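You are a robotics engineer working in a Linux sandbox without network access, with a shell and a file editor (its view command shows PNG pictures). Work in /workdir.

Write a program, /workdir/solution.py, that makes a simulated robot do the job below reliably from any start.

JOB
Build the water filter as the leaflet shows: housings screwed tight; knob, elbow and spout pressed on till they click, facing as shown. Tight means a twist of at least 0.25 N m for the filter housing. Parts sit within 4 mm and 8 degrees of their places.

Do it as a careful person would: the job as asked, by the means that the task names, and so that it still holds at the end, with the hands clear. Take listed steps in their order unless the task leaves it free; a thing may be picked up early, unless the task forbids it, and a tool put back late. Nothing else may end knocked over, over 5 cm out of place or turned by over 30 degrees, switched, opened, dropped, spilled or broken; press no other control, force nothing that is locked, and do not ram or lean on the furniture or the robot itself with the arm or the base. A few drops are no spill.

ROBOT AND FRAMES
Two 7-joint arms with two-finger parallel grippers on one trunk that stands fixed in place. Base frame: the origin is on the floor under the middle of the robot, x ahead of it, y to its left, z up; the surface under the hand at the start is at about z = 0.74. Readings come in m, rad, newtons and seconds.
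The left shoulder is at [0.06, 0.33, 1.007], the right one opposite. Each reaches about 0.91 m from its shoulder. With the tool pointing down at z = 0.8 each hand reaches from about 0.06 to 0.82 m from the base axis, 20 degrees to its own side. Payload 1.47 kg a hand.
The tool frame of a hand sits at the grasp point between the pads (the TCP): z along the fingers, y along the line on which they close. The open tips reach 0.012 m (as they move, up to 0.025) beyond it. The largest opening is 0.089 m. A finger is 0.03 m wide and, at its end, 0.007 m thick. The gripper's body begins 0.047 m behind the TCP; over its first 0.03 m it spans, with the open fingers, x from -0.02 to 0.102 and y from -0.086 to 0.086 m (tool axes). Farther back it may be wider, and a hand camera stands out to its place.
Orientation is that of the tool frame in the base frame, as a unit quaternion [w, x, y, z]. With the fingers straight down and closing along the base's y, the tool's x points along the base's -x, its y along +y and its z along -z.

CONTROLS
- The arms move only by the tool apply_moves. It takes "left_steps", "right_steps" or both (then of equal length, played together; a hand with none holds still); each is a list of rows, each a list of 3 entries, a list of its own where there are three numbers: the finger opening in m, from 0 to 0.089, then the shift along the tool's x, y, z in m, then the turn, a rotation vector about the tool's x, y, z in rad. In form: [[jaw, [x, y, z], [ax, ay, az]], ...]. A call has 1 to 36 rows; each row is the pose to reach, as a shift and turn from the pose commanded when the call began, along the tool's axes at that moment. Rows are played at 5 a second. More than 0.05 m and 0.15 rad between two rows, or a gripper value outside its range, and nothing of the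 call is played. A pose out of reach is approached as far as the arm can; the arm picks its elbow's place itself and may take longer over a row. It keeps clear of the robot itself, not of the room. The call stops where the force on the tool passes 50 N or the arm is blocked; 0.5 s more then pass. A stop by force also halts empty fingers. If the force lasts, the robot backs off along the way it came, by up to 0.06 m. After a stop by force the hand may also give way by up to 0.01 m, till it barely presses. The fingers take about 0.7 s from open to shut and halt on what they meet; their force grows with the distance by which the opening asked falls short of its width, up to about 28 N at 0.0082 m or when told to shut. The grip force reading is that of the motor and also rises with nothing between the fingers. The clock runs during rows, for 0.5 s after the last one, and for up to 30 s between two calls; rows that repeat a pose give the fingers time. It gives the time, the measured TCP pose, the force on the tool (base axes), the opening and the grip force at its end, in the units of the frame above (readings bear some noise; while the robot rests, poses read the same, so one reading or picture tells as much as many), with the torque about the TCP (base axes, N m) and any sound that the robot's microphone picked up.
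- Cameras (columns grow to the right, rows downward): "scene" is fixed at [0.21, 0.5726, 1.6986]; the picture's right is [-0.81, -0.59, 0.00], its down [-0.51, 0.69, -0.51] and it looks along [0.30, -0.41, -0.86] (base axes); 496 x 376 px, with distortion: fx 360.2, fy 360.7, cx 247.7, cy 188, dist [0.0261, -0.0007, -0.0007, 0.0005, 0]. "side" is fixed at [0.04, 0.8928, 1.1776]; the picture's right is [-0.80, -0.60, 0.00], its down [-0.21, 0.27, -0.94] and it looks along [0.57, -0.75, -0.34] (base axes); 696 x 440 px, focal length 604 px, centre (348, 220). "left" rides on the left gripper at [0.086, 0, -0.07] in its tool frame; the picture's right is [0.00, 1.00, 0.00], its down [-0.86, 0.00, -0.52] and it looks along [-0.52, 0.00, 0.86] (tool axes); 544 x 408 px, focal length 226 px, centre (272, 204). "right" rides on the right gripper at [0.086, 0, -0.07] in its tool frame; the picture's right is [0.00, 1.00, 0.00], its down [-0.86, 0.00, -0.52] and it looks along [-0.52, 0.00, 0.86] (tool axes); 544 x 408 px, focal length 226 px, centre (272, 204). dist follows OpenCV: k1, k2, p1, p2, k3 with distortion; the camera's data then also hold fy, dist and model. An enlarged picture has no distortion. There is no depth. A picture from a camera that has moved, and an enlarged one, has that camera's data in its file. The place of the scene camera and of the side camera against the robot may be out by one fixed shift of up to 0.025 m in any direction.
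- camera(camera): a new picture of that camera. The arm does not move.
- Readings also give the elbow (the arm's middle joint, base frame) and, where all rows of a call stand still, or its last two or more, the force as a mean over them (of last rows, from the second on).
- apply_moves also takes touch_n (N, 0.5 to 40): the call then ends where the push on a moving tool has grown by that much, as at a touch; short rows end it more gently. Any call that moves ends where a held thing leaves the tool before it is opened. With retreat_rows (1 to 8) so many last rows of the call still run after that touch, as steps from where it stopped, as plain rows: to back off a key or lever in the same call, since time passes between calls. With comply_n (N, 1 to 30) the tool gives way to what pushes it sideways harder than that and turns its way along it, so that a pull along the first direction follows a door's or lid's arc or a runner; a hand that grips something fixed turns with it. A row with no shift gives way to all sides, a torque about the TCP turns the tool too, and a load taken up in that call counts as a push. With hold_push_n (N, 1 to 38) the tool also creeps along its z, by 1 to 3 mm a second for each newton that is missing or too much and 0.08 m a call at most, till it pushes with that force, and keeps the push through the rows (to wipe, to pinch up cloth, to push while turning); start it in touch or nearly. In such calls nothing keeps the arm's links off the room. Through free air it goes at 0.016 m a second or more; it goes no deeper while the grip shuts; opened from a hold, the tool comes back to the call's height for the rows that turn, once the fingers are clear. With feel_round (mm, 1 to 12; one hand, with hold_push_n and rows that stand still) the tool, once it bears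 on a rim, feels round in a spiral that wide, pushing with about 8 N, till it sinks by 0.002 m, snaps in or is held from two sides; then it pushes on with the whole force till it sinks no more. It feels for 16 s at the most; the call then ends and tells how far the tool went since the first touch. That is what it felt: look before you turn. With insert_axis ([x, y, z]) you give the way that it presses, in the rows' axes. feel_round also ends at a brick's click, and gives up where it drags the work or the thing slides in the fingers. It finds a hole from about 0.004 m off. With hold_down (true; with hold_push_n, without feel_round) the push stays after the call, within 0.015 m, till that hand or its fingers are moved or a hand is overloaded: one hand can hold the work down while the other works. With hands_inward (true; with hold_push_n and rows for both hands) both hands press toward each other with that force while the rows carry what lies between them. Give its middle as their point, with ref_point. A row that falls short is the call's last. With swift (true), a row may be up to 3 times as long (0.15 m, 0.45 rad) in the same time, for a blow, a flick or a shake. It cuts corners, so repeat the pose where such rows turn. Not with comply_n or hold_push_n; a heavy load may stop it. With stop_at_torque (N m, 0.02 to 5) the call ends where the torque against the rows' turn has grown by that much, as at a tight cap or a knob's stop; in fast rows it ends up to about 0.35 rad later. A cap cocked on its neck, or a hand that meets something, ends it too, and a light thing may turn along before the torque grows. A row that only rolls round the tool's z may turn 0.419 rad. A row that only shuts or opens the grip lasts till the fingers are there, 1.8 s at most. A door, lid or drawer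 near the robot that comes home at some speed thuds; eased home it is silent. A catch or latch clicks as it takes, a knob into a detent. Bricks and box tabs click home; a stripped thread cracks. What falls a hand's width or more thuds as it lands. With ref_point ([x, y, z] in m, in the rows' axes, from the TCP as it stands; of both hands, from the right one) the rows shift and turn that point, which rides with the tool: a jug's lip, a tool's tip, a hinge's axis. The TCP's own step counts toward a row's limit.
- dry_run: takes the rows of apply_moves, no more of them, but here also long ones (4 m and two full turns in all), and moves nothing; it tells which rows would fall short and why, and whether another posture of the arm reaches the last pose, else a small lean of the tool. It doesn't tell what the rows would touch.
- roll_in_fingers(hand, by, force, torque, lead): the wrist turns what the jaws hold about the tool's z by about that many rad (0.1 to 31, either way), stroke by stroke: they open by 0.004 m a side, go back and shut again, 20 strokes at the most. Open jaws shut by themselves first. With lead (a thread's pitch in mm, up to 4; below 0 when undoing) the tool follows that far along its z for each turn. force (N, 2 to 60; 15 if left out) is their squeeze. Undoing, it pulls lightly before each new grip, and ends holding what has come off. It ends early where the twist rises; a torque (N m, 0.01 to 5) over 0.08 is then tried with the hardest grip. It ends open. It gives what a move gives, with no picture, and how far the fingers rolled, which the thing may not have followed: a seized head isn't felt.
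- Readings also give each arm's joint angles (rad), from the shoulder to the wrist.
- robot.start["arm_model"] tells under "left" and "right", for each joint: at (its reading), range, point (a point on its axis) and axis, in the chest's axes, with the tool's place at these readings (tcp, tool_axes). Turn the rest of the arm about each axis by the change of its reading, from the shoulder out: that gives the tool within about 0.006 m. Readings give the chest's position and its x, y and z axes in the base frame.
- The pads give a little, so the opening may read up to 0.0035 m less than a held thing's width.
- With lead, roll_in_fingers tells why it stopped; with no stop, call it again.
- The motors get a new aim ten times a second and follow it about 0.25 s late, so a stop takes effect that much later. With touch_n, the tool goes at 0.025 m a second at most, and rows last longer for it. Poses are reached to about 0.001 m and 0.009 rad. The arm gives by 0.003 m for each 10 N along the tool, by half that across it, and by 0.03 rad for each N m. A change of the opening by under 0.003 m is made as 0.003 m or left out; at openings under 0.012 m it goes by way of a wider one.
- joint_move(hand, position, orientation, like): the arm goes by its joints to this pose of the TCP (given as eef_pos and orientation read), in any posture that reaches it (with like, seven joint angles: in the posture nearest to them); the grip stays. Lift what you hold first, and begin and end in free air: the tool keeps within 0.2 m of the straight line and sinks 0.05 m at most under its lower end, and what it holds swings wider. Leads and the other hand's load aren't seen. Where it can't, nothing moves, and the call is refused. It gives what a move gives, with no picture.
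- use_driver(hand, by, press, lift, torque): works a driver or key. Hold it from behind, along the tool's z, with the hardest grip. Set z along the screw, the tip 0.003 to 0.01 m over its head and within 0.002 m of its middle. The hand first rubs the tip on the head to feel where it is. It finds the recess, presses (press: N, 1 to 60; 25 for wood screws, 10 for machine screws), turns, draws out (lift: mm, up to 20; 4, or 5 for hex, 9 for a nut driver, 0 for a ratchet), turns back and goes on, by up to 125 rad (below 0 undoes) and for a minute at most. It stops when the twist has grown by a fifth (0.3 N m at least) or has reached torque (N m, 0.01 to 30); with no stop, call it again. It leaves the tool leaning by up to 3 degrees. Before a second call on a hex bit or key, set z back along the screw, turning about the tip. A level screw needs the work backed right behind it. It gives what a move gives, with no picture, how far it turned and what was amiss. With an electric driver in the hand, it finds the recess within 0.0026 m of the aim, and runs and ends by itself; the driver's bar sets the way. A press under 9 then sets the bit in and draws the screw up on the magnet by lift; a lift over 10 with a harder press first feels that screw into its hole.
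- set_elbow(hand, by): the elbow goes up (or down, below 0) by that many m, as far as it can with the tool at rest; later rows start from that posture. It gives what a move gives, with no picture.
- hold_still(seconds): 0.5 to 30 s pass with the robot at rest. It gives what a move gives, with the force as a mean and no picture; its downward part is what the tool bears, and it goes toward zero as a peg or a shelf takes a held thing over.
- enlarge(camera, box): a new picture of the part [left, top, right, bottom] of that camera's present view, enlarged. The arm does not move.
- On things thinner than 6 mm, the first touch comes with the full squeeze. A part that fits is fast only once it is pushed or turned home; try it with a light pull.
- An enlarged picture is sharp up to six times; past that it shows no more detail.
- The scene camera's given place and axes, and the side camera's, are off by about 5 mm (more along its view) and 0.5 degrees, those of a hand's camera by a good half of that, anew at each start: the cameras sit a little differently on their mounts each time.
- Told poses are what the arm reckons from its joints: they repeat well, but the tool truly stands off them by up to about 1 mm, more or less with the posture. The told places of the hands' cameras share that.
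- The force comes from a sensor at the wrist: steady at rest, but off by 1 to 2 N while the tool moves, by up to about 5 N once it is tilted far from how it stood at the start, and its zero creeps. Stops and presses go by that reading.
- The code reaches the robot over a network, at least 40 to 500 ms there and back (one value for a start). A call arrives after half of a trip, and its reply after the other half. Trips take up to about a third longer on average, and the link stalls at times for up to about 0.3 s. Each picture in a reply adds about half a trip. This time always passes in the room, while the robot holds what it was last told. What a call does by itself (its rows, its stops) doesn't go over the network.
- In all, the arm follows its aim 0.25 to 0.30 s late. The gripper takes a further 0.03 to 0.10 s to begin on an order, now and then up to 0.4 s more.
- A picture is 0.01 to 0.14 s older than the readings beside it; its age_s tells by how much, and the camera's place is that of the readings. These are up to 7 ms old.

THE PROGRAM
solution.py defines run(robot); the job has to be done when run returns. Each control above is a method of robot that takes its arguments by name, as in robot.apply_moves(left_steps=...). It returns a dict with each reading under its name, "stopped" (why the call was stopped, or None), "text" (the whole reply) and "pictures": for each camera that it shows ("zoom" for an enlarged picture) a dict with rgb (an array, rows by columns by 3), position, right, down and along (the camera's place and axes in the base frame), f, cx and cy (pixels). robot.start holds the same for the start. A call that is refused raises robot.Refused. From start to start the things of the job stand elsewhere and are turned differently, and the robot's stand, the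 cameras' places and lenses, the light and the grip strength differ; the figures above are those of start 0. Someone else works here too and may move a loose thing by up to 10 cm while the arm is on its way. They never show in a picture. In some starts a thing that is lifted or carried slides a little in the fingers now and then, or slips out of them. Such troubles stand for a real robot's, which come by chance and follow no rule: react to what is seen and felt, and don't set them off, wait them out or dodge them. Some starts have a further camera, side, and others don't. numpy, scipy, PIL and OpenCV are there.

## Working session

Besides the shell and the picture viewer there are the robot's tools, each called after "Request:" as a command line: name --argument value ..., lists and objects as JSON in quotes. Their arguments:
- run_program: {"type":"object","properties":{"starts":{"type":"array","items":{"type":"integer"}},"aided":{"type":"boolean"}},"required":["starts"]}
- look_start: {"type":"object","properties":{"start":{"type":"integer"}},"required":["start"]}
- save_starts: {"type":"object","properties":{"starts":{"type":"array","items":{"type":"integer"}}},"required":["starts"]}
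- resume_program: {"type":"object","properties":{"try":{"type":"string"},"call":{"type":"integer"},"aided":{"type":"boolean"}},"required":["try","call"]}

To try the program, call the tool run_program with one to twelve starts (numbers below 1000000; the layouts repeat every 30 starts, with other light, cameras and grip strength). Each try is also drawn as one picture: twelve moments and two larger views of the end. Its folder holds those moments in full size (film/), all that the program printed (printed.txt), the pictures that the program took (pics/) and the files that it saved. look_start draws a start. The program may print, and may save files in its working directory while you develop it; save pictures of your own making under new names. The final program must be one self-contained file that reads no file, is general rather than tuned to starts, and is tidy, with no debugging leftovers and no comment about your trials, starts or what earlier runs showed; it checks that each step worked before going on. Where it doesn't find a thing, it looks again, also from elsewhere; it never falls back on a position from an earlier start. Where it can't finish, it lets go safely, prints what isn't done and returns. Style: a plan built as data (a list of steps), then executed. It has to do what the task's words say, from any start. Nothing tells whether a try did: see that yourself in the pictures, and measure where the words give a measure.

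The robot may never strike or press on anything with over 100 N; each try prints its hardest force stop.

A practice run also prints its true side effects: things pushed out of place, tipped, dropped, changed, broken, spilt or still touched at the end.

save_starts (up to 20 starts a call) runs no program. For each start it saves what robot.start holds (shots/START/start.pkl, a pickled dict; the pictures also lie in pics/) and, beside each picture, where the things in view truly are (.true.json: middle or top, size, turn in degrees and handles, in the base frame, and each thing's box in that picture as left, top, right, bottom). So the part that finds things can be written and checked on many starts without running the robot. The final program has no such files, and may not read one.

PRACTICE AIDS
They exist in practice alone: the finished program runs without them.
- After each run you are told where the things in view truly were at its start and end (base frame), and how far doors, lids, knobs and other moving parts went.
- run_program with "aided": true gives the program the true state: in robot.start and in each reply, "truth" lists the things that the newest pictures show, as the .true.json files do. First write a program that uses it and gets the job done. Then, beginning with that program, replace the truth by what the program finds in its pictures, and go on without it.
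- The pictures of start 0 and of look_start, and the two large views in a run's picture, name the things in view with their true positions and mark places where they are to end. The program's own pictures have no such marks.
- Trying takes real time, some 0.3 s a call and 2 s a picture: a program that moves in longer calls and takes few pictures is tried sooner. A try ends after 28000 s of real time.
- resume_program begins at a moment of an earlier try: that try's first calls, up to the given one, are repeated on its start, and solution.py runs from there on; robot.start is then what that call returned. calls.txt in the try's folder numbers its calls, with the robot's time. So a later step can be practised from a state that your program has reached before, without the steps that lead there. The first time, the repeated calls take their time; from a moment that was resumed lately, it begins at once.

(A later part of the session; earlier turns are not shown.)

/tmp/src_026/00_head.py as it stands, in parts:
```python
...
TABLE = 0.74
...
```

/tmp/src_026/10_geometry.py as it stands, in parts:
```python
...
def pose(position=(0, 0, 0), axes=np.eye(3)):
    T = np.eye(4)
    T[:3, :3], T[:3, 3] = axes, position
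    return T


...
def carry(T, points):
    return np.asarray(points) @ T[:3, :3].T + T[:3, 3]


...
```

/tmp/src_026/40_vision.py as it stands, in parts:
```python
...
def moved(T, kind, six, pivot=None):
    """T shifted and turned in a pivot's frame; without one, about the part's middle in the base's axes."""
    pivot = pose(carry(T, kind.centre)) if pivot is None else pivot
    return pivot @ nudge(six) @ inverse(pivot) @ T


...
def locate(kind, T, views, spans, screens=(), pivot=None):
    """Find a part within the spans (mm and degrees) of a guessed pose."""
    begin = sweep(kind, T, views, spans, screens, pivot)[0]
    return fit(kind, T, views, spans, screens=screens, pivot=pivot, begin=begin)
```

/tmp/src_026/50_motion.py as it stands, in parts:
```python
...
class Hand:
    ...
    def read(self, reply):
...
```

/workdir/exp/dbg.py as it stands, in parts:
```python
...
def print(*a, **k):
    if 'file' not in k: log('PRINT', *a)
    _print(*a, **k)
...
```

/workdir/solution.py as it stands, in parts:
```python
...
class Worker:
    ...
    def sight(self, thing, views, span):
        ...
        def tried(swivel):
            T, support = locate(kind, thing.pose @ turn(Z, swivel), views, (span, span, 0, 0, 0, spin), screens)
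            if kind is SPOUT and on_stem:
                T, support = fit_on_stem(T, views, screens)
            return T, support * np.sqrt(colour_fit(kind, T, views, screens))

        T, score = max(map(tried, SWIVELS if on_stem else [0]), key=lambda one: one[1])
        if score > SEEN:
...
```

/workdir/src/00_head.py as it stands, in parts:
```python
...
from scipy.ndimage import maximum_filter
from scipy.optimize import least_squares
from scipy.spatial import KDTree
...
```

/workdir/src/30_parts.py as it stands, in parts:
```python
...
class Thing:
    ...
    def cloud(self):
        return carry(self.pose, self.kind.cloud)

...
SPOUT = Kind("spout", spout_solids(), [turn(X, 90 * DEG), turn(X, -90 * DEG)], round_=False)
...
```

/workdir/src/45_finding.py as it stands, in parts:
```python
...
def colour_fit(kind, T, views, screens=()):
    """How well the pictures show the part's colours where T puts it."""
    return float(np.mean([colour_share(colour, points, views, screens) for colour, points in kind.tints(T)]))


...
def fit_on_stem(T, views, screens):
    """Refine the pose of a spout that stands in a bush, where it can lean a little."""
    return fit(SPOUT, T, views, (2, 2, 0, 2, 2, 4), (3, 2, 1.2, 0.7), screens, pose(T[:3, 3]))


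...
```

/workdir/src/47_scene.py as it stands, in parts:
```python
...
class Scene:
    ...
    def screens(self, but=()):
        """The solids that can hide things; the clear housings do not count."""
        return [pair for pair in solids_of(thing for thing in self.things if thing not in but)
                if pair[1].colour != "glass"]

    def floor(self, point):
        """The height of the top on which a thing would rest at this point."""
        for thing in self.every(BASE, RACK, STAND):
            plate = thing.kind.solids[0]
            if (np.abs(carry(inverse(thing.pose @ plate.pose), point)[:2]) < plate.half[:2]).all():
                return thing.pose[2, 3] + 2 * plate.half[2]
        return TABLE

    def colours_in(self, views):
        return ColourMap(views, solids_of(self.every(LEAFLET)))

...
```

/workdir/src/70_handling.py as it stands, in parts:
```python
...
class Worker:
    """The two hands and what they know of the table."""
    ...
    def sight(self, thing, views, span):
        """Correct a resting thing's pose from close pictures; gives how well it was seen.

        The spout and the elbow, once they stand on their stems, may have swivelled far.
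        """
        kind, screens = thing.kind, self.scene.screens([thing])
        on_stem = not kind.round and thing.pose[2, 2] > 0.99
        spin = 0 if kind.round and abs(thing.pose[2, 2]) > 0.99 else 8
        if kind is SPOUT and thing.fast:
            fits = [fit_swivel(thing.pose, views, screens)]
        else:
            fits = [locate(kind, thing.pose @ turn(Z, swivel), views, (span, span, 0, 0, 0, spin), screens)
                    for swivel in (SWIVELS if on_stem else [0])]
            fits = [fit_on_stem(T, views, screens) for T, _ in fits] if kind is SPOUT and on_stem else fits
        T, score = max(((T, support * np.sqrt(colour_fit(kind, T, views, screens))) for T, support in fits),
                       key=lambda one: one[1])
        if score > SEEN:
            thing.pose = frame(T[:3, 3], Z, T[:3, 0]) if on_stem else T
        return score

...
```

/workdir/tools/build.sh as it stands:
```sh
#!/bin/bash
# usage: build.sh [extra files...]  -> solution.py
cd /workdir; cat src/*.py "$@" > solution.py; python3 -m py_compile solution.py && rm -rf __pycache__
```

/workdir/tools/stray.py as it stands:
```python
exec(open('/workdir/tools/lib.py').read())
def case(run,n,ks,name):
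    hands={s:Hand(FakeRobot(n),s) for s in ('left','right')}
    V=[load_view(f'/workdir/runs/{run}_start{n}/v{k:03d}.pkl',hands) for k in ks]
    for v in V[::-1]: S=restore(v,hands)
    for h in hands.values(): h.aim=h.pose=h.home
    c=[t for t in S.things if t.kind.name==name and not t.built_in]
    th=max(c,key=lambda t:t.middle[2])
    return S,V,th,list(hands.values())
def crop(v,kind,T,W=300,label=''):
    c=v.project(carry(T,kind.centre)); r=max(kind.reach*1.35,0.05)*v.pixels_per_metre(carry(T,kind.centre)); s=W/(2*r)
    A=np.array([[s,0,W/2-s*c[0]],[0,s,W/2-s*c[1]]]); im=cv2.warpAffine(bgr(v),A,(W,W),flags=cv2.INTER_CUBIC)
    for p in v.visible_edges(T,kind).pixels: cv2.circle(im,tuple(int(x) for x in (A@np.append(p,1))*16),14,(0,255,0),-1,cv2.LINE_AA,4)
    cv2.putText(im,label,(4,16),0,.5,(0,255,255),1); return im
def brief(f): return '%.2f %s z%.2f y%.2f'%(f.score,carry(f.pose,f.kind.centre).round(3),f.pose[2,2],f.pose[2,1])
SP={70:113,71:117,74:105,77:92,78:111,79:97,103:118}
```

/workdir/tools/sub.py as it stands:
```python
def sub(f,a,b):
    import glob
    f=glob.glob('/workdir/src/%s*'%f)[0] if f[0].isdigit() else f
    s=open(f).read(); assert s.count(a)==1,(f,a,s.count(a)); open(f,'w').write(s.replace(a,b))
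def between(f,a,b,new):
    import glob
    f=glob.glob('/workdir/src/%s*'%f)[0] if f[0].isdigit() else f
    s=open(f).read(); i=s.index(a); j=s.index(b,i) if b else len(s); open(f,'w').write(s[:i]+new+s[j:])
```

View /tmp/m.png

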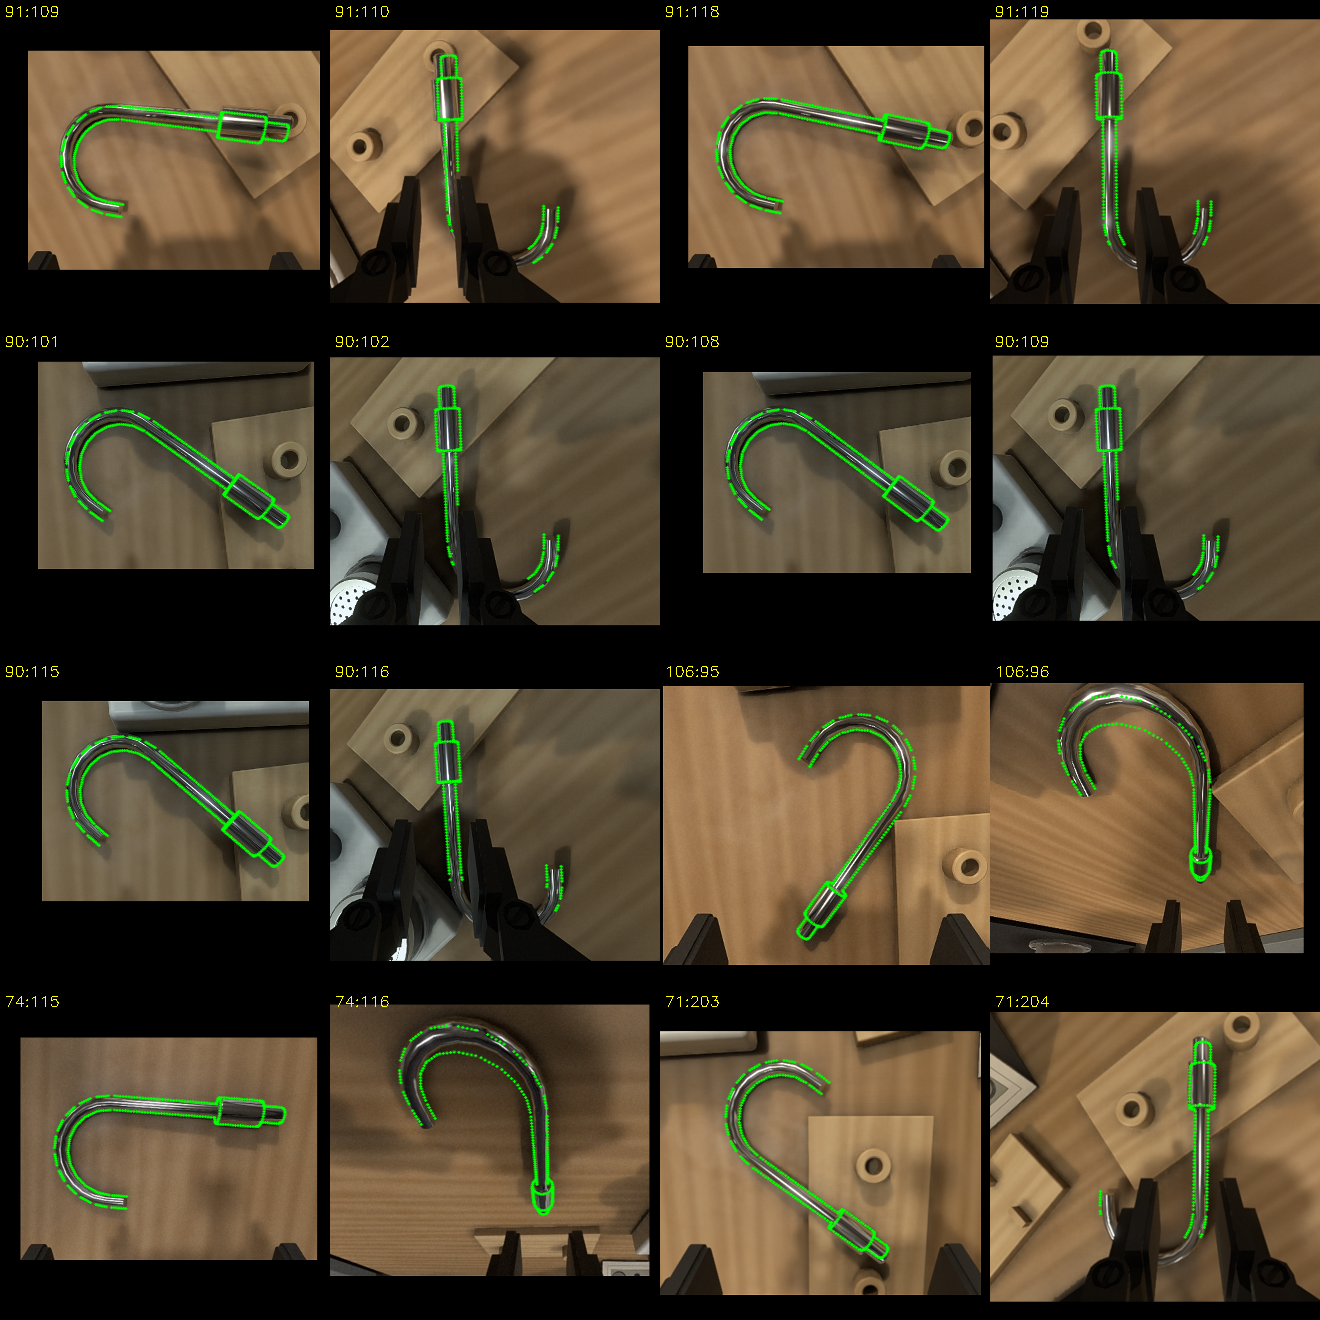

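```bash
cd /workdir; python3 - <<'E'
exec(open('tools/sub.py').read())
sub('00','from scipy.optimize import least_squares','from scipy.optimize import least_squares, linprog')
sub('47','''    def colours_in(self, views):''','''    def laid_down(self, kind, T):
        """The pose near T in which a lying part bears on the tops under it, as low as it can."""
        points, middle = carry(T, kind.cloud), carry(T, kind.cloud.mean(0))
        levers = np.column_stack([np.ones(len(points)), np.cross(points - middle, Z)[:, :2]])
        gaps = points[:, 2] - [self.floor(point) for point in points]
        move = linprog((1, 0, 0), -levers, gaps, bounds=[(None, None), (-0.15, 0.15), (-0.15, 0.15)]).x
        return moved(T, kind, np.array([0, 0, *move, 0]), pose(middle))

    def colours_in(self, views):''')
sub('70','''            fits = [fit_on_stem(T, views, screens) for T, _ in fits] if kind is SPOUT and on_stem else fits
''','''            if kind is SPOUT and on_stem:
                fits = [fit_on_stem(T, views, screens) for T, _ in fits]
            elif kind is SPOUT:
                fits = [locate(kind, self.scene.laid_down(kind, fits[0][0]), views, (span, span, 0, 0, 0, 4), screens)]
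''')
E
cat > /tmp/t5.py <<'E'
exec(open('/workdir/tools/stray.py').read())
class W: pass
for n,k in ((91,109),(91,118),(91,125),(90,101),(90,108),(90,115),(106,95),(74,115),(71,203),(71,228)):
    S,V,th,hands=case('025',n,(k,k+1),'spout'); sc=S.screens([th]); w=W(); w.scene=S
    T,s=locate(SPOUT,th.pose,V,(6,6,0,0,0,8),sc); s*=np.sqrt(colour_fit(SPOUT,T,V,sc))
    r=Worker.sight(w,th,V,6)
    f=lambda R,r:'%.2f axis %.1f plane %.1f low %.1f'%(r,np.degrees(np.arcsin(R[2,2])),np.degrees(np.arcsin(R[2,0])),(carry(R,SPOUT.cloud)[:,2].min()-TABLE)*1000)
    print(n,k,'flat',f(T,s),'| laid',f(th.pose,r),th.leans)
E
python3 /tmp/t5.py
```

```text
91 109 flat 0.47 axis 0.0 plane 0.0 low -0.0 | laid 0.47 axis -8.0 plane 1.3 low 0.1 True
91 118 flat 0.41 axis 0.0 plane 0.0 low -0.0 | laid 0.47 axis -8.0 plane 1.3 low 0.1 True
91 125 flat 0.40 axis 0.0 plane 0.0 low -0.0 | laid 0.48 axis -7.6 plane 1.2 low 0.1 False
90 101 flat 0.46 axis 0.0 plane 0.0 low -0.0 | laid 0.46 axis -8.0 plane 1.3 low 0.1 True
90 108 flat 0.41 axis 0.0 plane 0.0 low -0.0 | laid 0.55 axis -8.0 plane 1.3 low 0.1 True
90 115 flat 0.59 axis -4.7 plane -0.7 low 0.4 | laid 0.49 axis -7.6 plane 1.2 low 0.0 False
106 95 flat 0.46 axis -0.4 plane 1.0 low -1.5 | laid 0.51 axis -2.1 plane 0.3 low 0.0 False
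74 115 flat 0.43 axis 0.0 plane 0.0 low -0.0 | laid 0.42 axis -2.1 plane 0.3 low 0.0 False
71 203 flat 0.43 axis -4.2 plane 2.6 low 1.4 | laid 0.38 axis -8.0 plane 1.3 low 0.0 True
71 228 flat 0.41 axis -1.4 plane 0.2 low -1.1 | laid 0.39 axis -2.1 plane 0.3 low 0.0 False
```

```bash
cd /workdir; awk 'length>120{print FILENAME": "FNR}' src/*.py; tools/build.sh exp/dbg.py && echo built
```

```text
built
```

Request:
run_program --starts '[208,206,202,204,203,210,212,215,219,222,227,229]'

```text
start 208: the program ran to its end; ended at 2391 s after 796 calls; force stops 0; side effects: none; picture: runs/028_start208/film.png
truly, at the start (base frame, m): sealing ring middle [0.708, 0.247, 0.762], turned -86.0 degrees; white cartridge middle [0.357, 0.302, 0.777], turned 178.0 degrees; end plug middle [0.593, 0.606, 0.749], turned -74.0 degrees; sealing ring middle [0.715, 0.163, 0.762], turned -86.0 degrees; black cartridge middle [0.353, 0.361, 0.777], turned 55.0 degrees; end plug middle [0.587, 0.385, 0.749], turned 76.0 degrees; sealing ring middle [0.721, 0.078, 0.762], turned -86.0 degrees; blue cartridge middle [0.622, 0.496, 0.777], turned 10.0 degrees; end plug middle [0.684, 0.402, 0.749], turned -117.0 degrees; drip cup middle [0.415, 0.116, 0.75], turned 80.0 degrees; drip grate middle [0.513, 0.427, 0.747], turned 11.0 degrees; filter housing middle [0.352, -0.132, 0.767], turned 57.0 degrees; filter housing middle [0.609, -0.343, 0.767], turned 75.0 degrees; filter housing middle [0.342, -0.245, 0.767], turned 173.0 degrees; tap knob middle [0.532, -0.124, 0.749], turned 28.0 degrees; inlet elbow middle [0.67, -0.241, 0.759], turned -126.0 degrees
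truly, at the end (base frame, m): sealing ring middle [0.589, 0.27, 0.774], turned 161.0 degrees; white cartridge middle [0.589, 0.269, 0.809], turned -106.0 degrees; end plug middle [0.588, 0.1, 0.847], turned -133.0 degrees; sealing ring middle [0.59, 0.185, 0.774], turned -45.0 degrees; black cartridge middle [0.589, 0.185, 0.809], turned 84.0 degrees; end plug middle [0.589, 0.269, 0.847], turned 31.0 degrees; sealing ring middle [0.589, 0.1, 0.774], turned -46.0 degrees; blue cartridge middle [0.588, 0.1, 0.809], turned -34.0 degrees; end plug middle [0.589, 0.184, 0.847], turned -132.0 degrees; drip cup middle [0.415, 0.116, 0.75], turned 80.0 degrees; drip grate middle [0.513, 0.427, 0.747], turned 11.0 degrees; filter housing middle [0.589, 0.27, 0.825], turned -126.0 degrees; filter housing middle [0.589, 0.185, 0.825], turned -82.0 degrees; filter housing middle [0.589, 0.1, 0.825], turned 106.0 degrees; tap knob middle [0.518, 0.1, 0.786], turned 59.0 degrees; inlet elbow middle [0.461, -0.135, 0.761], turned -23.0 degrees
/workdir/runs/028_start208
elbow pressed into the i: the inlet elbow slipped out of the fingers
elbow pressed into the i: the inlet elbow is not where it was
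elbow pressed into the i: the inlet elbow is not where it was
elbow pressed into the i: the inlet elbow was not found
elbow pressed into the i: the inlet elbow is not where it was
elbow pressed into the i: the inlet elbow is not where it was
elbow pressed into the i: the inlet elbow was not found
Not done from this step on: elbow pressed into the inlet.

start 206: the program ran to its end; ended at 1646 s after 746 calls; force stops 0; side effects: none; picture: runs/028_start206/film.png
truly, at the start (base frame, m): sealing ring middle [0.711, 0.122, 0.762], turned -91.0 degrees; white cartridge middle [0.766, 0.304, 0.777], turned 1.0 degrees; end plug middle [0.585, 0.286, 0.749], turned -142.0 degrees; sealing ring middle [0.71, 0.037, 0.762], turned -91.0 degrees; black cartridge middle [0.509, 0.457, 0.777], turned -108.0 degrees; end plug middle [0.412, 0.377, 0.749], turned 165.0 degrees; sealing ring middle [0.709, -0.048, 0.762], turned -91.0 degrees; blue cartridge middle [0.687, 0.203, 0.777], turned 34.0 degrees; end plug middle [0.479, 0.349, 0.749], turned 103.0 degrees; drip cup middle [0.368, 0.112, 0.75], turned 76.0 degrees; drip grate middle [0.677, 0.34, 0.747], turned 56.0 degrees; filter housing middle [0.522, -0.237, 0.767], turned -105.0 degrees; filter housing middle [0.413, -0.359, 0.767], turned -164.0 degrees; filter housing middle [0.686, -0.431, 0.767], turned -11.0 degrees; tap knob middle [0.448, 0.023, 0.749], turned 144.0 degrees; inlet elbow middle [0.623, -0.139, 0.748], turned 0.0 degrees
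truly, at the end (base frame, m): sealing ring middle [0.589, 0.17, 0.774], turned -179.0 degrees; white cartridge middle [0.591, 0.17, 0.809], turned 32.0 degrees; end plug middle [0.59, 0.17, 0.847], turned 158.0 degrees; sealing ring middle [0.59, 0.0, 0.774], turned -24.0 degrees; black cartridge middle [0.59, 0.084, 0.809], turned -152.0 degrees; end plug middle [0.59, -0.001, 0.847], turned 135.0 degrees; sealing ring middle [0.59, 0.085, 0.774], turned -126.0 degrees; blue cartridge middle [0.59, -0.001, 0.809], turned 18.0 degrees; end plug middle [0.59, 0.085, 0.847], turned 73.0 degrees; drip cup middle [0.529, -0.081, 0.782], turned 83.0 degrees; drip grate middle [0.529, -0.081, 0.793], turned 15.0 degrees; filter housing middle [0.59, 0.169, 0.825], turned -148.0 degrees; filter housing middle [0.59, -0.001, 0.825], turned 23.0 degrees; filter housing middle [0.59, 0.084, 0.825], turned -140.0 degrees; tap knob middle [0.519, 0.0, 0.786], turned 173.0 degrees; inlet elbow middle [0.519, 0.195, 0.795], turned -90.0 degrees
/workdir/runs/028_start206
housing screwed onto the: the filter housing slipped out of the fingers
grate onto the cup: the drip grate slipped out of the fingers
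The water filter is built.

start 202: the program ran to its end; ended at 1858 s after 744 calls; force stops 0; side effects: none; picture: runs/028_start202/film.png
truly, at the start (base frame, m): sealing ring middle [0.694, 0.069, 0.762], turned -90.0 degrees; white cartridge middle [0.439, 0.087, 0.777], turned 133.0 degrees; end plug middle [0.645, 0.176, 0.749], turned 44.0 degrees; sealing ring middle [0.694, -0.016, 0.762], turned -90.0 degrees; black cartridge middle [0.594, 0.331, 0.777], turned -87.0 degrees; end plug middle [0.654, 0.418, 0.749], turned 141.0 degrees; sealing ring middle [0.695, -0.101, 0.762], turned -90.0 degrees; blue cartridge middle [0.685, 0.285, 0.777], turned 108.0 degrees; end plug middle [0.394, 0.324, 0.749], turned 93.0 degrees; drip cup middle [0.721, 0.208, 0.75], turned 105.0 degrees; drip grate middle [0.538, 0.213, 0.747], turned -35.0 degrees; filter housing middle [0.389, -0.408, 0.767], turned -150.0 degrees; filter housing middle [0.404, -0.205, 0.767], turned 42.0 degrees; filter housing middle [0.499, -0.552, 0.767], turned 23.0 degrees; tap knob middle [0.695, -0.535, 0.749], turned -153.0 degrees; inlet elbow middle [0.633, -0.315, 0.76], turned 70.0 degrees
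truly, at the end (base frame, m): sealing ring middle [0.589, -0.014, 0.774], turned -173.0 degrees; white cartridge middle [0.588, 0.071, 0.809], turned 133.0 degrees; end plug middle [0.588, 0.071, 0.847], turned -1.0 degrees; sealing ring middle [0.588, -0.098, 0.774], turned 180.0 degrees; black cartridge middle [0.588, -0.014, 0.809], turned -117.0 degrees; end plug middle [0.588, -0.014, 0.847], turned 113.0 degrees; sealing ring middle [0.587, 0.07, 0.774], turned -121.0 degrees; blue cartridge middle [0.589, -0.099, 0.809], turned -14.0 degrees; end plug middle [0.589, -0.1, 0.847], turned 151.0 degrees; drip cup middle [0.529, -0.18, 0.782], turned 60.0 degrees; drip grate middle [0.529, -0.181, 0.793], turned -140.0 degrees; filter housing middle [0.588, -0.014, 0.825], turned -140.0 degrees; filter housing middle [0.589, -0.099, 0.825], turned -79.0 degrees; filter housing middle [0.588, 0.071, 0.825], turned -144.0 degrees; tap knob middle [0.518, -0.1, 0.786], turned -108.0 degrees; inlet elbow middle [0.516, 0.096, 0.795], turned -90.0 degrees
/workdir/runs/028_start202
spout pressed into the o: the spout faces the wrong way
The water filter is built.

start 204: the program ran to its end; ended at 1612 s after 693 calls; force stops 0; side effects: none; picture: runs/028_start204/film.png
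truly, at the start (base frame, m): sealing ring middle [0.719, 0.074, 0.762], turned -87.0 degrees; white cartridge middle [0.713, 0.367, 0.777], turned -10.0 degrees; end plug middle [0.366, 0.208, 0.749], turned -95.0 degrees; sealing ring middle [0.723, -0.011, 0.762], turned -87.0 degrees; black cartridge middle [0.531, 0.362, 0.777], turned -88.0 degrees; end plug middle [0.501, 0.166, 0.749], turned 162.0 degrees; sealing ring middle [0.727, -0.096, 0.762], turned -87.0 degrees; blue cartridge middle [0.644, 0.308, 0.777], turned -92.0 degrees; end plug middle [0.555, 0.2, 0.749], turned -64.0 degrees; drip cup middle [0.596, 0.45, 0.75], turned 107.0 degrees; drip grate middle [0.671, 0.201, 0.747], turned 32.0 degrees; filter housing middle [0.648, -0.494, 0.767], turned -7.0 degrees; filter housing middle [0.456, -0.354, 0.767], turned -123.0 degrees; filter housing middle [0.484, -0.474, 0.767], turned -29.0 degrees; tap knob middle [0.706, -0.194, 0.749], turned -89.0 degrees; inlet elbow middle [0.529, -0.552, 0.748], turned -148.0 degrees
truly, at the end (base frame, m): sealing ring middle [0.591, 0.07, 0.774], turned -180.0 degrees; white cartridge middle [0.59, 0.07, 0.809], turned -40.0 degrees; end plug middle [0.59, -0.1, 0.847], turned 25.0 degrees; sealing ring middle [0.589, -0.101, 0.774], turned -30.0 degrees; black cartridge middle [0.59, -0.015, 0.809], turned -119.0 degrees; end plug middle [0.59, 0.071, 0.847], turned 146.0 degrees; sealing ring middle [0.59, -0.016, 0.774], turned -2.0 degrees; blue cartridge middle [0.59, -0.1, 0.809], turned 148.0 degrees; end plug middle [0.589, -0.015, 0.847], turned -79.0 degrees; drip cup middle [0.53, -0.181, 0.782], turned 61.0 degrees; drip grate middle [0.53, -0.181, 0.793], turned -73.0 degrees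; filter housing middle [0.59, -0.1, 0.825], turned 12.0 degrees; filter housing middle [0.59, 0.07, 0.825], turned -109.0 degrees; filter housing middle [0.59, -0.015, 0.825], turned 5.0 degrees; tap knob middle [0.519, -0.1, 0.786], turned -55.0 degrees; inlet elbow middle [0.519, 0.095, 0.795], turned -90.0 degrees
/workdir/runs/028_start204
The water filter is built.

start 203: the program ran to its end; ended at 1692 s after 694 calls; force stops 0; side effects: none; picture: runs/028_start203/film.png
truly, at the start (base frame, m): sealing ring middle [0.735, 0.132, 0.762], turned -88.0 degrees; white cartridge middle [0.459, 0.472, 0.777], turned -150.0 degrees; end plug middle [0.749, 0.36, 0.749], turned -36.0 degrees; sealing ring middle [0.738, 0.047, 0.762], turned -88.0 degrees; black cartridge middle [0.375, 0.511, 0.777], turned -43.0 degrees; end plug middle [0.392, 0.159, 0.749], turned -27.0 degrees; sealing ring middle [0.741, -0.038, 0.762], turned -88.0 degrees; blue cartridge middle [0.41, 0.341, 0.777], turned 45.0 degrees; end plug middle [0.715, 0.418, 0.749], turned -175.0 degrees; drip cup middle [0.663, 0.339, 0.75], turned 94.0 degrees; drip grate middle [0.63, 0.428, 0.747], turned -106.0 degrees; filter housing middle [0.432, -0.154, 0.767], turned 32.0 degrees; filter housing middle [0.481, -0.322, 0.767], turned -164.0 degrees; filter housing middle [0.652, -0.336, 0.767], turned -176.0 degrees; tap knob middle [0.766, -0.195, 0.749], turned -75.0 degrees; inlet elbow middle [0.43, -0.259, 0.748], turned 102.0 degrees
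truly, at the end (base frame, m): sealing ring middle [0.59, 0.22, 0.774], turned 0.0 degrees; white cartridge middle [0.59, 0.221, 0.809], turned -31.0 degrees; end plug middle [0.59, 0.051, 0.847], turned 174.0 degrees; sealing ring middle [0.59, 0.135, 0.774], turned -73.0 degrees; black cartridge middle [0.589, 0.136, 0.809], turned 62.0 degrees; end plug middle [0.59, 0.221, 0.847], turned 47.0 degrees; sealing ring middle [0.59, 0.05, 0.774], turned -121.0 degrees; blue cartridge middle [0.59, 0.051, 0.809], turned 180.0 degrees; end plug middle [0.59, 0.136, 0.847], turned -145.0 degrees; drip cup middle [0.53, -0.029, 0.782], turned 49.0 degrees; drip grate middle [0.529, -0.03, 0.793], turned -166.0 degrees; filter housing middle [0.59, 0.221, 0.825], turned -98.0 degrees; filter housing middle [0.59, 0.051, 0.825], turned 98.0 degrees; filter housing middle [0.59, 0.136, 0.825], turned -81.0 degrees; tap knob middle [0.519, 0.051, 0.786], turned 0.0 degrees; inlet elbow middle [0.519, 0.246, 0.795], turned -90.0 degrees
/workdir/runs/028_start203
white cartridge into the: the white cartridge lies where no hand can take it
white cartridge into the: the white cartridge is not where it was
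The water filter is built.

start 210: the program ran to its end; ended at 1645 s after 676 calls; force stops 0; side effects: none; picture: runs/028_start210/film.png
truly, at the start (base frame, m): sealing ring middle [0.717, 0.11, 0.762], turned -94.0 degrees; white cartridge middle [0.474, 0.524, 0.777], turned 176.0 degrees; end plug middle [0.429, 0.314, 0.749], turned 124.0 degrees; sealing ring middle [0.711, 0.025, 0.762], turned -94.0 degrees; black cartridge middle [0.638, 0.265, 0.777], turned -27.0 degrees; end plug middle [0.43, 0.169, 0.749], turned 24.0 degrees; sealing ring middle [0.705, -0.06, 0.762], turned -94.0 degrees; blue cartridge middle [0.56, 0.388, 0.777], turned 143.0 degrees; end plug middle [0.752, 0.371, 0.749], turned -52.0 degrees; drip cup middle [0.831, 0.449, 0.75], turned 58.0 degrees; drip grate middle [0.601, 0.532, 0.747], turned 105.0 degrees; filter housing middle [0.525, -0.185, 0.789], turned -90.0 degrees; filter housing middle [0.351, -0.035, 0.767], turned 85.0 degrees; filter housing middle [0.329, -0.185, 0.767], turned -130.0 degrees; tap knob middle [0.765, -0.244, 0.749], turned 132.0 degrees; inlet elbow middle [0.449, -0.351, 0.748], turned -37.0 degrees
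truly, at the end (base frame, m): sealing ring middle [0.59, 0.169, 0.774], turned -179.0 degrees; white cartridge middle [0.589, 0.169, 0.809], turned 132.0 degrees; end plug middle [0.589, 0.084, 0.847], turned 94.0 degrees; sealing ring middle [0.589, 0.001, 0.774], turned -150.0 degrees; black cartridge middle [0.589, 0.084, 0.809], turned -42.0 degrees; end plug middle [0.589, 0.169, 0.847], turned 39.0 degrees; sealing ring middle [0.588, 0.084, 0.774], turned -155.0 degrees; blue cartridge middle [0.589, -0.001, 0.809], turned 114.0 degrees; end plug middle [0.588, -0.001, 0.847], turned -53.0 degrees; drip cup middle [0.529, -0.081, 0.782], turned 28.0 degrees; drip grate middle [0.528, -0.081, 0.793], turned 45.0 degrees; filter housing middle [0.589, 0.17, 0.825], turned -60.0 degrees; filter housing middle [0.589, 0.085, 0.825], turned -111.0 degrees; filter housing middle [0.589, 0.0, 0.825], turned -84.0 degrees; tap knob middle [0.518, 0.0, 0.786], turned 57.0 degrees; inlet elbow middle [0.518, 0.195, 0.795], turned -91.0 degrees
/workdir/runs/028_start210
housing screwed onto the: the filter housing is not where it was
spout pressed into the o: the spout does not come free
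The water filter is built.

start 212: the program ran to its end; ended at 1738 s after 707 calls; force stops 0; side effects: none; picture: runs/028_start212/film.png
truly, at the start (base frame, m): sealing ring middle [0.755, 0.263, 0.762], turned -88.0 degrees; white cartridge middle [0.407, 0.552, 0.777], turned 6.0 degrees; end plug middle [0.422, 0.393, 0.749], turned -151.0 degrees; sealing ring middle [0.758, 0.178, 0.762], turned -88.0 degrees; black cartridge middle [0.707, 0.559, 0.777], turned 94.0 degrees; end plug middle [0.595, 0.372, 0.749], turned 98.0 degrees; sealing ring middle [0.761, 0.093, 0.762], turned -88.0 degrees; blue cartridge middle [0.538, 0.547, 0.777], turned -118.0 degrees; end plug middle [0.51, 0.473, 0.749], turned 147.0 degrees; drip cup middle [0.766, 0.416, 0.75], turned 75.0 degrees; drip grate middle [0.785, 0.534, 0.747], turned 150.0 degrees; filter housing middle [0.588, -0.098, 0.767], turned -91.0 degrees; filter housing middle [0.378, -0.124, 0.767], turned -69.0 degrees; filter housing middle [0.496, -0.107, 0.767], turned 108.0 degrees; tap knob middle [0.79, -0.085, 0.749], turned 24.0 degrees; inlet elbow middle [0.637, -0.278, 0.748], turned -79.0 degrees
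truly, at the end (base frame, m): sealing ring middle [0.64, 0.27, 0.774], turned -178.0 degrees; white cartridge middle [0.641, 0.27, 0.809], turned -41.0 degrees; end plug middle [0.641, 0.185, 0.847], turned 180.0 degrees; sealing ring middle [0.639, 0.185, 0.774], turned -178.0 degrees; black cartridge middle [0.641, 0.185, 0.809], turned 94.0 degrees; end plug middle [0.641, 0.27, 0.847], turned 83.0 degrees; sealing ring middle [0.639, 0.1, 0.774], turned -17.0 degrees; blue cartridge middle [0.64, 0.1, 0.809], turned -163.0 degrees; end plug middle [0.64, 0.099, 0.847], turned 101.0 degrees; drip cup middle [0.58, 0.021, 0.782], turned 60.0 degrees; drip grate middle [0.581, 0.021, 0.793], turned 135.0 degrees; filter housing middle [0.64, 0.1, 0.825], turned -141.0 degrees; filter housing middle [0.64, 0.185, 0.825], turned -127.0 degrees; filter housing middle [0.641, 0.27, 0.825], turned -127.0 degrees; tap knob middle [0.569, 0.101, 0.786], turned 68.0 degrees; inlet elbow middle [0.57, 0.296, 0.795], turned -89.0 degrees
/workdir/runs/028_start212
The water filter is built.

start 215: the program ran to its end; ended at 1755 s after 780 calls; force stops 0; side effects: none; picture: runs/028_start215/film.png
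truly, at the start (base frame, m): sealing ring middle [0.702, 0.243, 0.762], turned -88.0 degrees; white cartridge middle [0.583, 0.525, 0.777], turned -120.0 degrees; end plug middle [0.62, 0.354, 0.749], turned -96.0 degrees; sealing ring middle [0.705, 0.158, 0.762], turned -88.0 degrees; black cartridge middle [0.556, 0.383, 0.777], turned -89.0 degrees; end plug middle [0.517, 0.45, 0.749], turned 178.0 degrees; sealing ring middle [0.709, 0.073, 0.762], turned -88.0 degrees; blue cartridge middle [0.819, 0.44, 0.777], turned -66.0 degrees; end plug middle [0.413, 0.238, 0.749], turned 82.0 degrees; drip cup middle [0.702, 0.403, 0.75], turned 106.0 degrees; drip grate middle [0.467, 0.371, 0.747], turned -21.0 degrees; filter housing middle [0.548, -0.166, 0.767], turned -30.0 degrees; filter housing middle [0.335, -0.146, 0.767], turned -48.0 degrees; filter housing middle [0.531, -0.331, 0.767], turned 148.0 degrees; tap knob middle [0.815, -0.172, 0.749], turned 48.0 degrees; inlet elbow middle [0.412, -0.325, 0.748], turned 47.0 degrees
truly, at the end (base frame, m): sealing ring middle [0.589, 0.22, 0.774], turned -130.0 degrees; white cartridge middle [0.589, 0.22, 0.809], turned -150.0 degrees; end plug middle [0.589, 0.22, 0.847], turned -111.0 degrees; sealing ring middle [0.589, 0.134, 0.774], turned 155.0 degrees; black cartridge middle [0.59, 0.135, 0.809], turned -105.0 degrees; end plug middle [0.589, 0.05, 0.847], turned 133.0 degrees; sealing ring middle [0.588, 0.05, 0.774], turned -100.0 degrees; blue cartridge middle [0.589, 0.05, 0.809], turned -50.0 degrees; end plug middle [0.59, 0.136, 0.847], turned 82.0 degrees; drip cup middle [0.529, -0.03, 0.782], turned 76.0 degrees; drip grate middle [0.528, -0.03, 0.793], turned -66.0 degrees;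 filter housing middle [0.589, 0.05, 0.825], turned 25.0 degrees; filter housing middle [0.589, 0.22, 0.825], turned -130.0 degrees; filter housing middle [0.589, 0.135, 0.825], turned -145.0 degrees; tap knob middle [0.518, 0.05, 0.786], turned 93.0 degrees; inlet elbow middle [0.518, 0.246, 0.795], turned -89.0 degrees
/workdir/runs/028_start215
ring round the left neck: the sealing ring stays caught on the rim
housing screwed onto the: the right hand cannot reach its place
The water filter is built.

start 219: the program ran to its end; ended at 1577 s after 667 calls; force stops 0; side effects: none; picture: runs/028_start219/film.png
truly, at the start (base frame, m): sealing ring middle [0.722, 0.273, 0.762], turned -90.0 degrees; white cartridge middle [0.736, 0.498, 0.777], turned 92.0 degrees; end plug middle [0.433, 0.469, 0.749], turned 167.0 degrees; sealing ring middle [0.722, 0.188, 0.762], turned -90.0 degrees; black cartridge middle [0.502, 0.568, 0.777], turned -149.0 degrees; end plug middle [0.517, 0.411, 0.749], turned 72.0 degrees; sealing ring middle [0.722, 0.103, 0.762], turned -90.0 degrees; blue cartridge middle [0.841, 0.48, 0.777], turned 100.0 degrees; end plug middle [0.589, 0.394, 0.749], turned -106.0 degrees; drip cup middle [0.658, 0.47, 0.75], turned -132.0 degrees; drip grate middle [0.626, 0.553, 0.747], turned 89.0 degrees; filter housing middle [0.498, -0.121, 0.767], turned 174.0 degrees; filter housing middle [0.514, -0.294, 0.767], turned 30.0 degrees; filter housing middle [0.804, -0.165, 0.767], turned -110.0 degrees; tap knob middle [0.691, -0.31, 0.749], turned -75.0 degrees; inlet elbow middle [0.53, -0.19, 0.748], turned -86.0 degrees
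truly, at the end (base frame, m): sealing ring middle [0.59, 0.271, 0.774], turned -48.0 degrees; white cartridge middle [0.591, 0.27, 0.809], turned 92.0 degrees; end plug middle [0.591, 0.101, 0.847], turned 123.0 degrees; sealing ring middle [0.589, 0.185, 0.774], turned -179.0 degrees; black cartridge middle [0.59, 0.185, 0.809], turned 165.0 degrees; end plug middle [0.591, 0.185, 0.847], turned 43.0 degrees; sealing ring middle [0.59, 0.1, 0.774], turned 142.0 degrees; blue cartridge middle [0.59, 0.1, 0.809], turned 114.0 degrees; end plug middle [0.591, 0.271, 0.847], turned -166.0 degrees; drip cup middle [0.529, 0.02, 0.782], turned -178.0 degrees; drip grate middle [0.529, 0.019, 0.793], turned 43.0 degrees; filter housing middle [0.59, 0.27, 0.825], turned -128.0 degrees; filter housing middle [0.59, 0.1, 0.825], turned -142.0 degrees; filter housing middle [0.59, 0.185, 0.825], turned -125.0 degrees; tap knob middle [0.519, 0.1, 0.786], turned -60.0 degrees; inlet elbow middle [0.52, 0.295, 0.795], turned -91.0 degrees
/workdir/runs/028_start219
The water filter is built.

start 222: the program ran to its end; ended at 1829 s after 740 calls; force stops 0; side effects: none; picture: runs/028_start222/film.png
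truly, at the start (base frame, m): sealing ring middle [0.698, 0.032, 0.762], turned -86.0 degrees; white cartridge middle [0.367, -0.017, 0.777], turned 119.0 degrees; end plug middle [0.843, 0.154, 0.749], turned -108.0 degrees; sealing ring middle [0.703, -0.052, 0.762], turned -86.0 degrees; black cartridge middle [0.374, 0.394, 0.777], turned -13.0 degrees; end plug middle [0.524, 0.388, 0.749], turned -144.0 degrees; sealing ring middle [0.709, -0.137, 0.762], turned -86.0 degrees; blue cartridge middle [0.345, 0.132, 0.777], turned 2.0 degrees; end plug middle [0.548, 0.313, 0.749], turned 169.0 degrees; drip cup middle [0.537, 0.173, 0.75], turned 57.0 degrees; drip grate middle [0.643, 0.278, 0.747], turned 34.0 degrees; filter housing middle [0.388, -0.201, 0.767], turned -168.0 degrees; filter housing middle [0.683, -0.571, 0.767], turned -169.0 degrees; filter housing middle [0.448, -0.313, 0.767], turned 158.0 degrees; tap knob middle [0.491, -0.491, 0.749], turned -13.0 degrees; inlet elbow middle [0.702, -0.457, 0.748], turned 96.0 degrees
truly, at the end (base frame, m): sealing ring middle [0.589, -0.015, 0.774], turned -44.0 degrees; white cartridge middle [0.591, 0.069, 0.809], turned 135.0 degrees; end plug middle [0.589, -0.101, 0.847], turned 161.0 degrees; sealing ring middle [0.588, -0.101, 0.774], turned -138.0 degrees; black cartridge middle [0.59, -0.015, 0.809], turned -73.0 degrees; end plug middle [0.59, -0.016, 0.847], turned -142.0 degrees; sealing ring middle [0.59, 0.069, 0.774], turned -84.0 degrees; blue cartridge middle [0.589, -0.101, 0.809], turned 46.0 degrees; end plug middle [0.591, 0.069, 0.847], turned 142.0 degrees; drip cup middle [0.529, -0.18, 0.782], turned 102.0 degrees; drip grate middle [0.53, -0.18, 0.793], turned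 -62.0 degrees; filter housing middle [0.589, -0.101, 0.825], turned -103.0 degrees; filter housing middle [0.591, 0.069, 0.825], turned -22.0 degrees; filter housing middle [0.59, -0.016, 0.825], turned 99.0 degrees; tap knob middle [0.518, -0.1, 0.786], turned 92.0 degrees; inlet elbow middle [0.519, 0.095, 0.795], turned -86.0 degrees
/workdir/runs/028_start222
housing screwed onto the: the filter housing is not where it was
spout pressed into the o: the spout does not come free
The water filter is built.

start 227: the program ran to its end; ended at 1413 s after 620 calls; force stops 0; side effects: none; picture: runs/028_start227/film.png
truly, at the start (base frame, m): sealing ring middle [0.726, 0.156, 0.762], turned -90.0 degrees; white cartridge middle [0.767, 0.513, 0.777], turned -86.0 degrees; end plug middle [0.795, 0.359, 0.749], turned 28.0 degrees; sealing ring middle [0.726, 0.071, 0.762], turned -90.0 degrees; black cartridge middle [0.432, 0.12, 0.777], turned 2.0 degrees; end plug middle [0.378, 0.441, 0.749], turned -169.0 degrees; sealing ring middle [0.725, -0.014, 0.762], turned -90.0 degrees; blue cartridge middle [0.703, 0.384, 0.777], turned 127.0 degrees; end plug middle [0.613, 0.576, 0.749], turned 156.0 degrees; drip cup middle [0.601, 0.378, 0.75], turned -75.0 degrees; drip grate middle [0.565, 0.485, 0.747], turned 39.0 degrees; filter housing middle [0.523, -0.16, 0.789], turned -103.0 degrees; filter housing middle [0.409, -0.284, 0.767], turned -8.0 degrees; filter housing middle [0.362, -0.096, 0.767], turned 129.0 degrees; tap knob middle [0.407, 0.047, 0.749], turned 105.0 degrees; inlet elbow middle [0.728, -0.114, 0.748], turned -90.0 degrees
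truly, at the end (base frame, m): sealing ring middle [0.588, 0.22, 0.774], turned -180.0 degrees; white cartridge middle [0.587, 0.22, 0.809], turned -85.0 degrees; end plug middle [0.588, 0.049, 0.847], turned 29.0 degrees; sealing ring middle [0.589, 0.135, 0.774], turned 151.0 degrees; black cartridge middle [0.588, 0.135, 0.809], turned 17.0 degrees; end plug middle [0.587, 0.135, 0.847], turned 146.0 degrees; sealing ring middle [0.588, 0.049, 0.774], turned -120.0 degrees; blue cartridge middle [0.588, 0.05, 0.809], turned 97.0 degrees; end plug middle [0.587, 0.22, 0.847], turned 126.0 degrees; drip cup middle [0.529, -0.03, 0.782], turned -106.0 degrees; drip grate middle [0.528, -0.029, 0.793], turned 129.0 degrees; filter housing middle [0.588, 0.22, 0.825], turned 34.0 degrees; filter housing middle [0.588, 0.05, 0.825], turned -113.0 degrees; filter housing middle [0.588, 0.135, 0.825], turned 24.0 degrees; tap knob middle [0.517, 0.05, 0.786], turned -74.0 degrees; inlet elbow middle [0.517, 0.245, 0.795], turned -90.0 degrees
/workdir/runs/028_start227
The water filter is built.

start 229: the program ran to its end; ended at 1567 s after 670 calls; force stops 0; side effects: none; picture: runs/028_start229/film.png
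truly, at the start (base frame, m): sealing ring middle [0.691, 0.064, 0.762], turned -90.0 degrees; white cartridge middle [0.688, 0.366, 0.777], turned 57.0 degrees; end plug middle [0.583, 0.457, 0.749], turned 139.0 degrees; sealing ring middle [0.691, -0.021, 0.762], turned -90.0 degrees; black cartridge middle [0.771, 0.379, 0.777], turned -101.0 degrees; end plug middle [0.442, 0.149, 0.749], turned -82.0 degrees; sealing ring middle [0.69, -0.106, 0.762], turned -90.0 degrees; blue cartridge middle [0.644, 0.432, 0.777], turned -6.0 degrees; end plug middle [0.706, 0.215, 0.749], turned 166.0 degrees; drip cup middle [0.598, 0.272, 0.75], turned -11.0 degrees; drip grate middle [0.431, 0.314, 0.747], turned 174.0 degrees; filter housing middle [0.529, -0.33, 0.767], turned 164.0 degrees; filter housing middle [0.423, -0.025, 0.767], turned -176.0 degrees; filter housing middle [0.413, -0.153, 0.767], turned 87.0 degrees; tap knob middle [0.637, -0.468, 0.749], turned 147.0 degrees; inlet elbow middle [0.705, -0.407, 0.748], turned 71.0 degrees
truly, at the end (base frame, m): sealing ring middle [0.589, 0.121, 0.774], turned -2.0 degrees; white cartridge middle [0.59, 0.12, 0.809], turned 28.0 degrees; end plug middle [0.589, -0.05, 0.847], turned 79.0 degrees; sealing ring middle [0.589, -0.05, 0.774], turned -163.0 degrees; black cartridge middle [0.59, 0.035, 0.809], turned -71.0 degrees; end plug middle [0.59, 0.12, 0.847], turned -82.0 degrees; sealing ring middle [0.59, 0.036, 0.774], turned -164.0 degrees; blue cartridge middle [0.589, -0.05, 0.809], turned -66.0 degrees; end plug middle [0.59, 0.035, 0.847], turned 151.0 degrees; drip cup middle [0.529, -0.131, 0.782], turned -27.0 degrees; drip grate middle [0.529, -0.13, 0.793], turned 130.0 degrees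; filter housing middle [0.59, -0.05, 0.825], turned 23.0 degrees; filter housing middle [0.59, 0.12, 0.825], turned -143.0 degrees; filter housing middle [0.59, 0.035, 0.825], turned -80.0 degrees; tap knob middle [0.519, -0.05, 0.786], turned -108.0 degrees; inlet elbow middle [0.519, 0.146, 0.795], turned -90.0 degrees
/workdir/runs/028_start229
The water filter is built.
```

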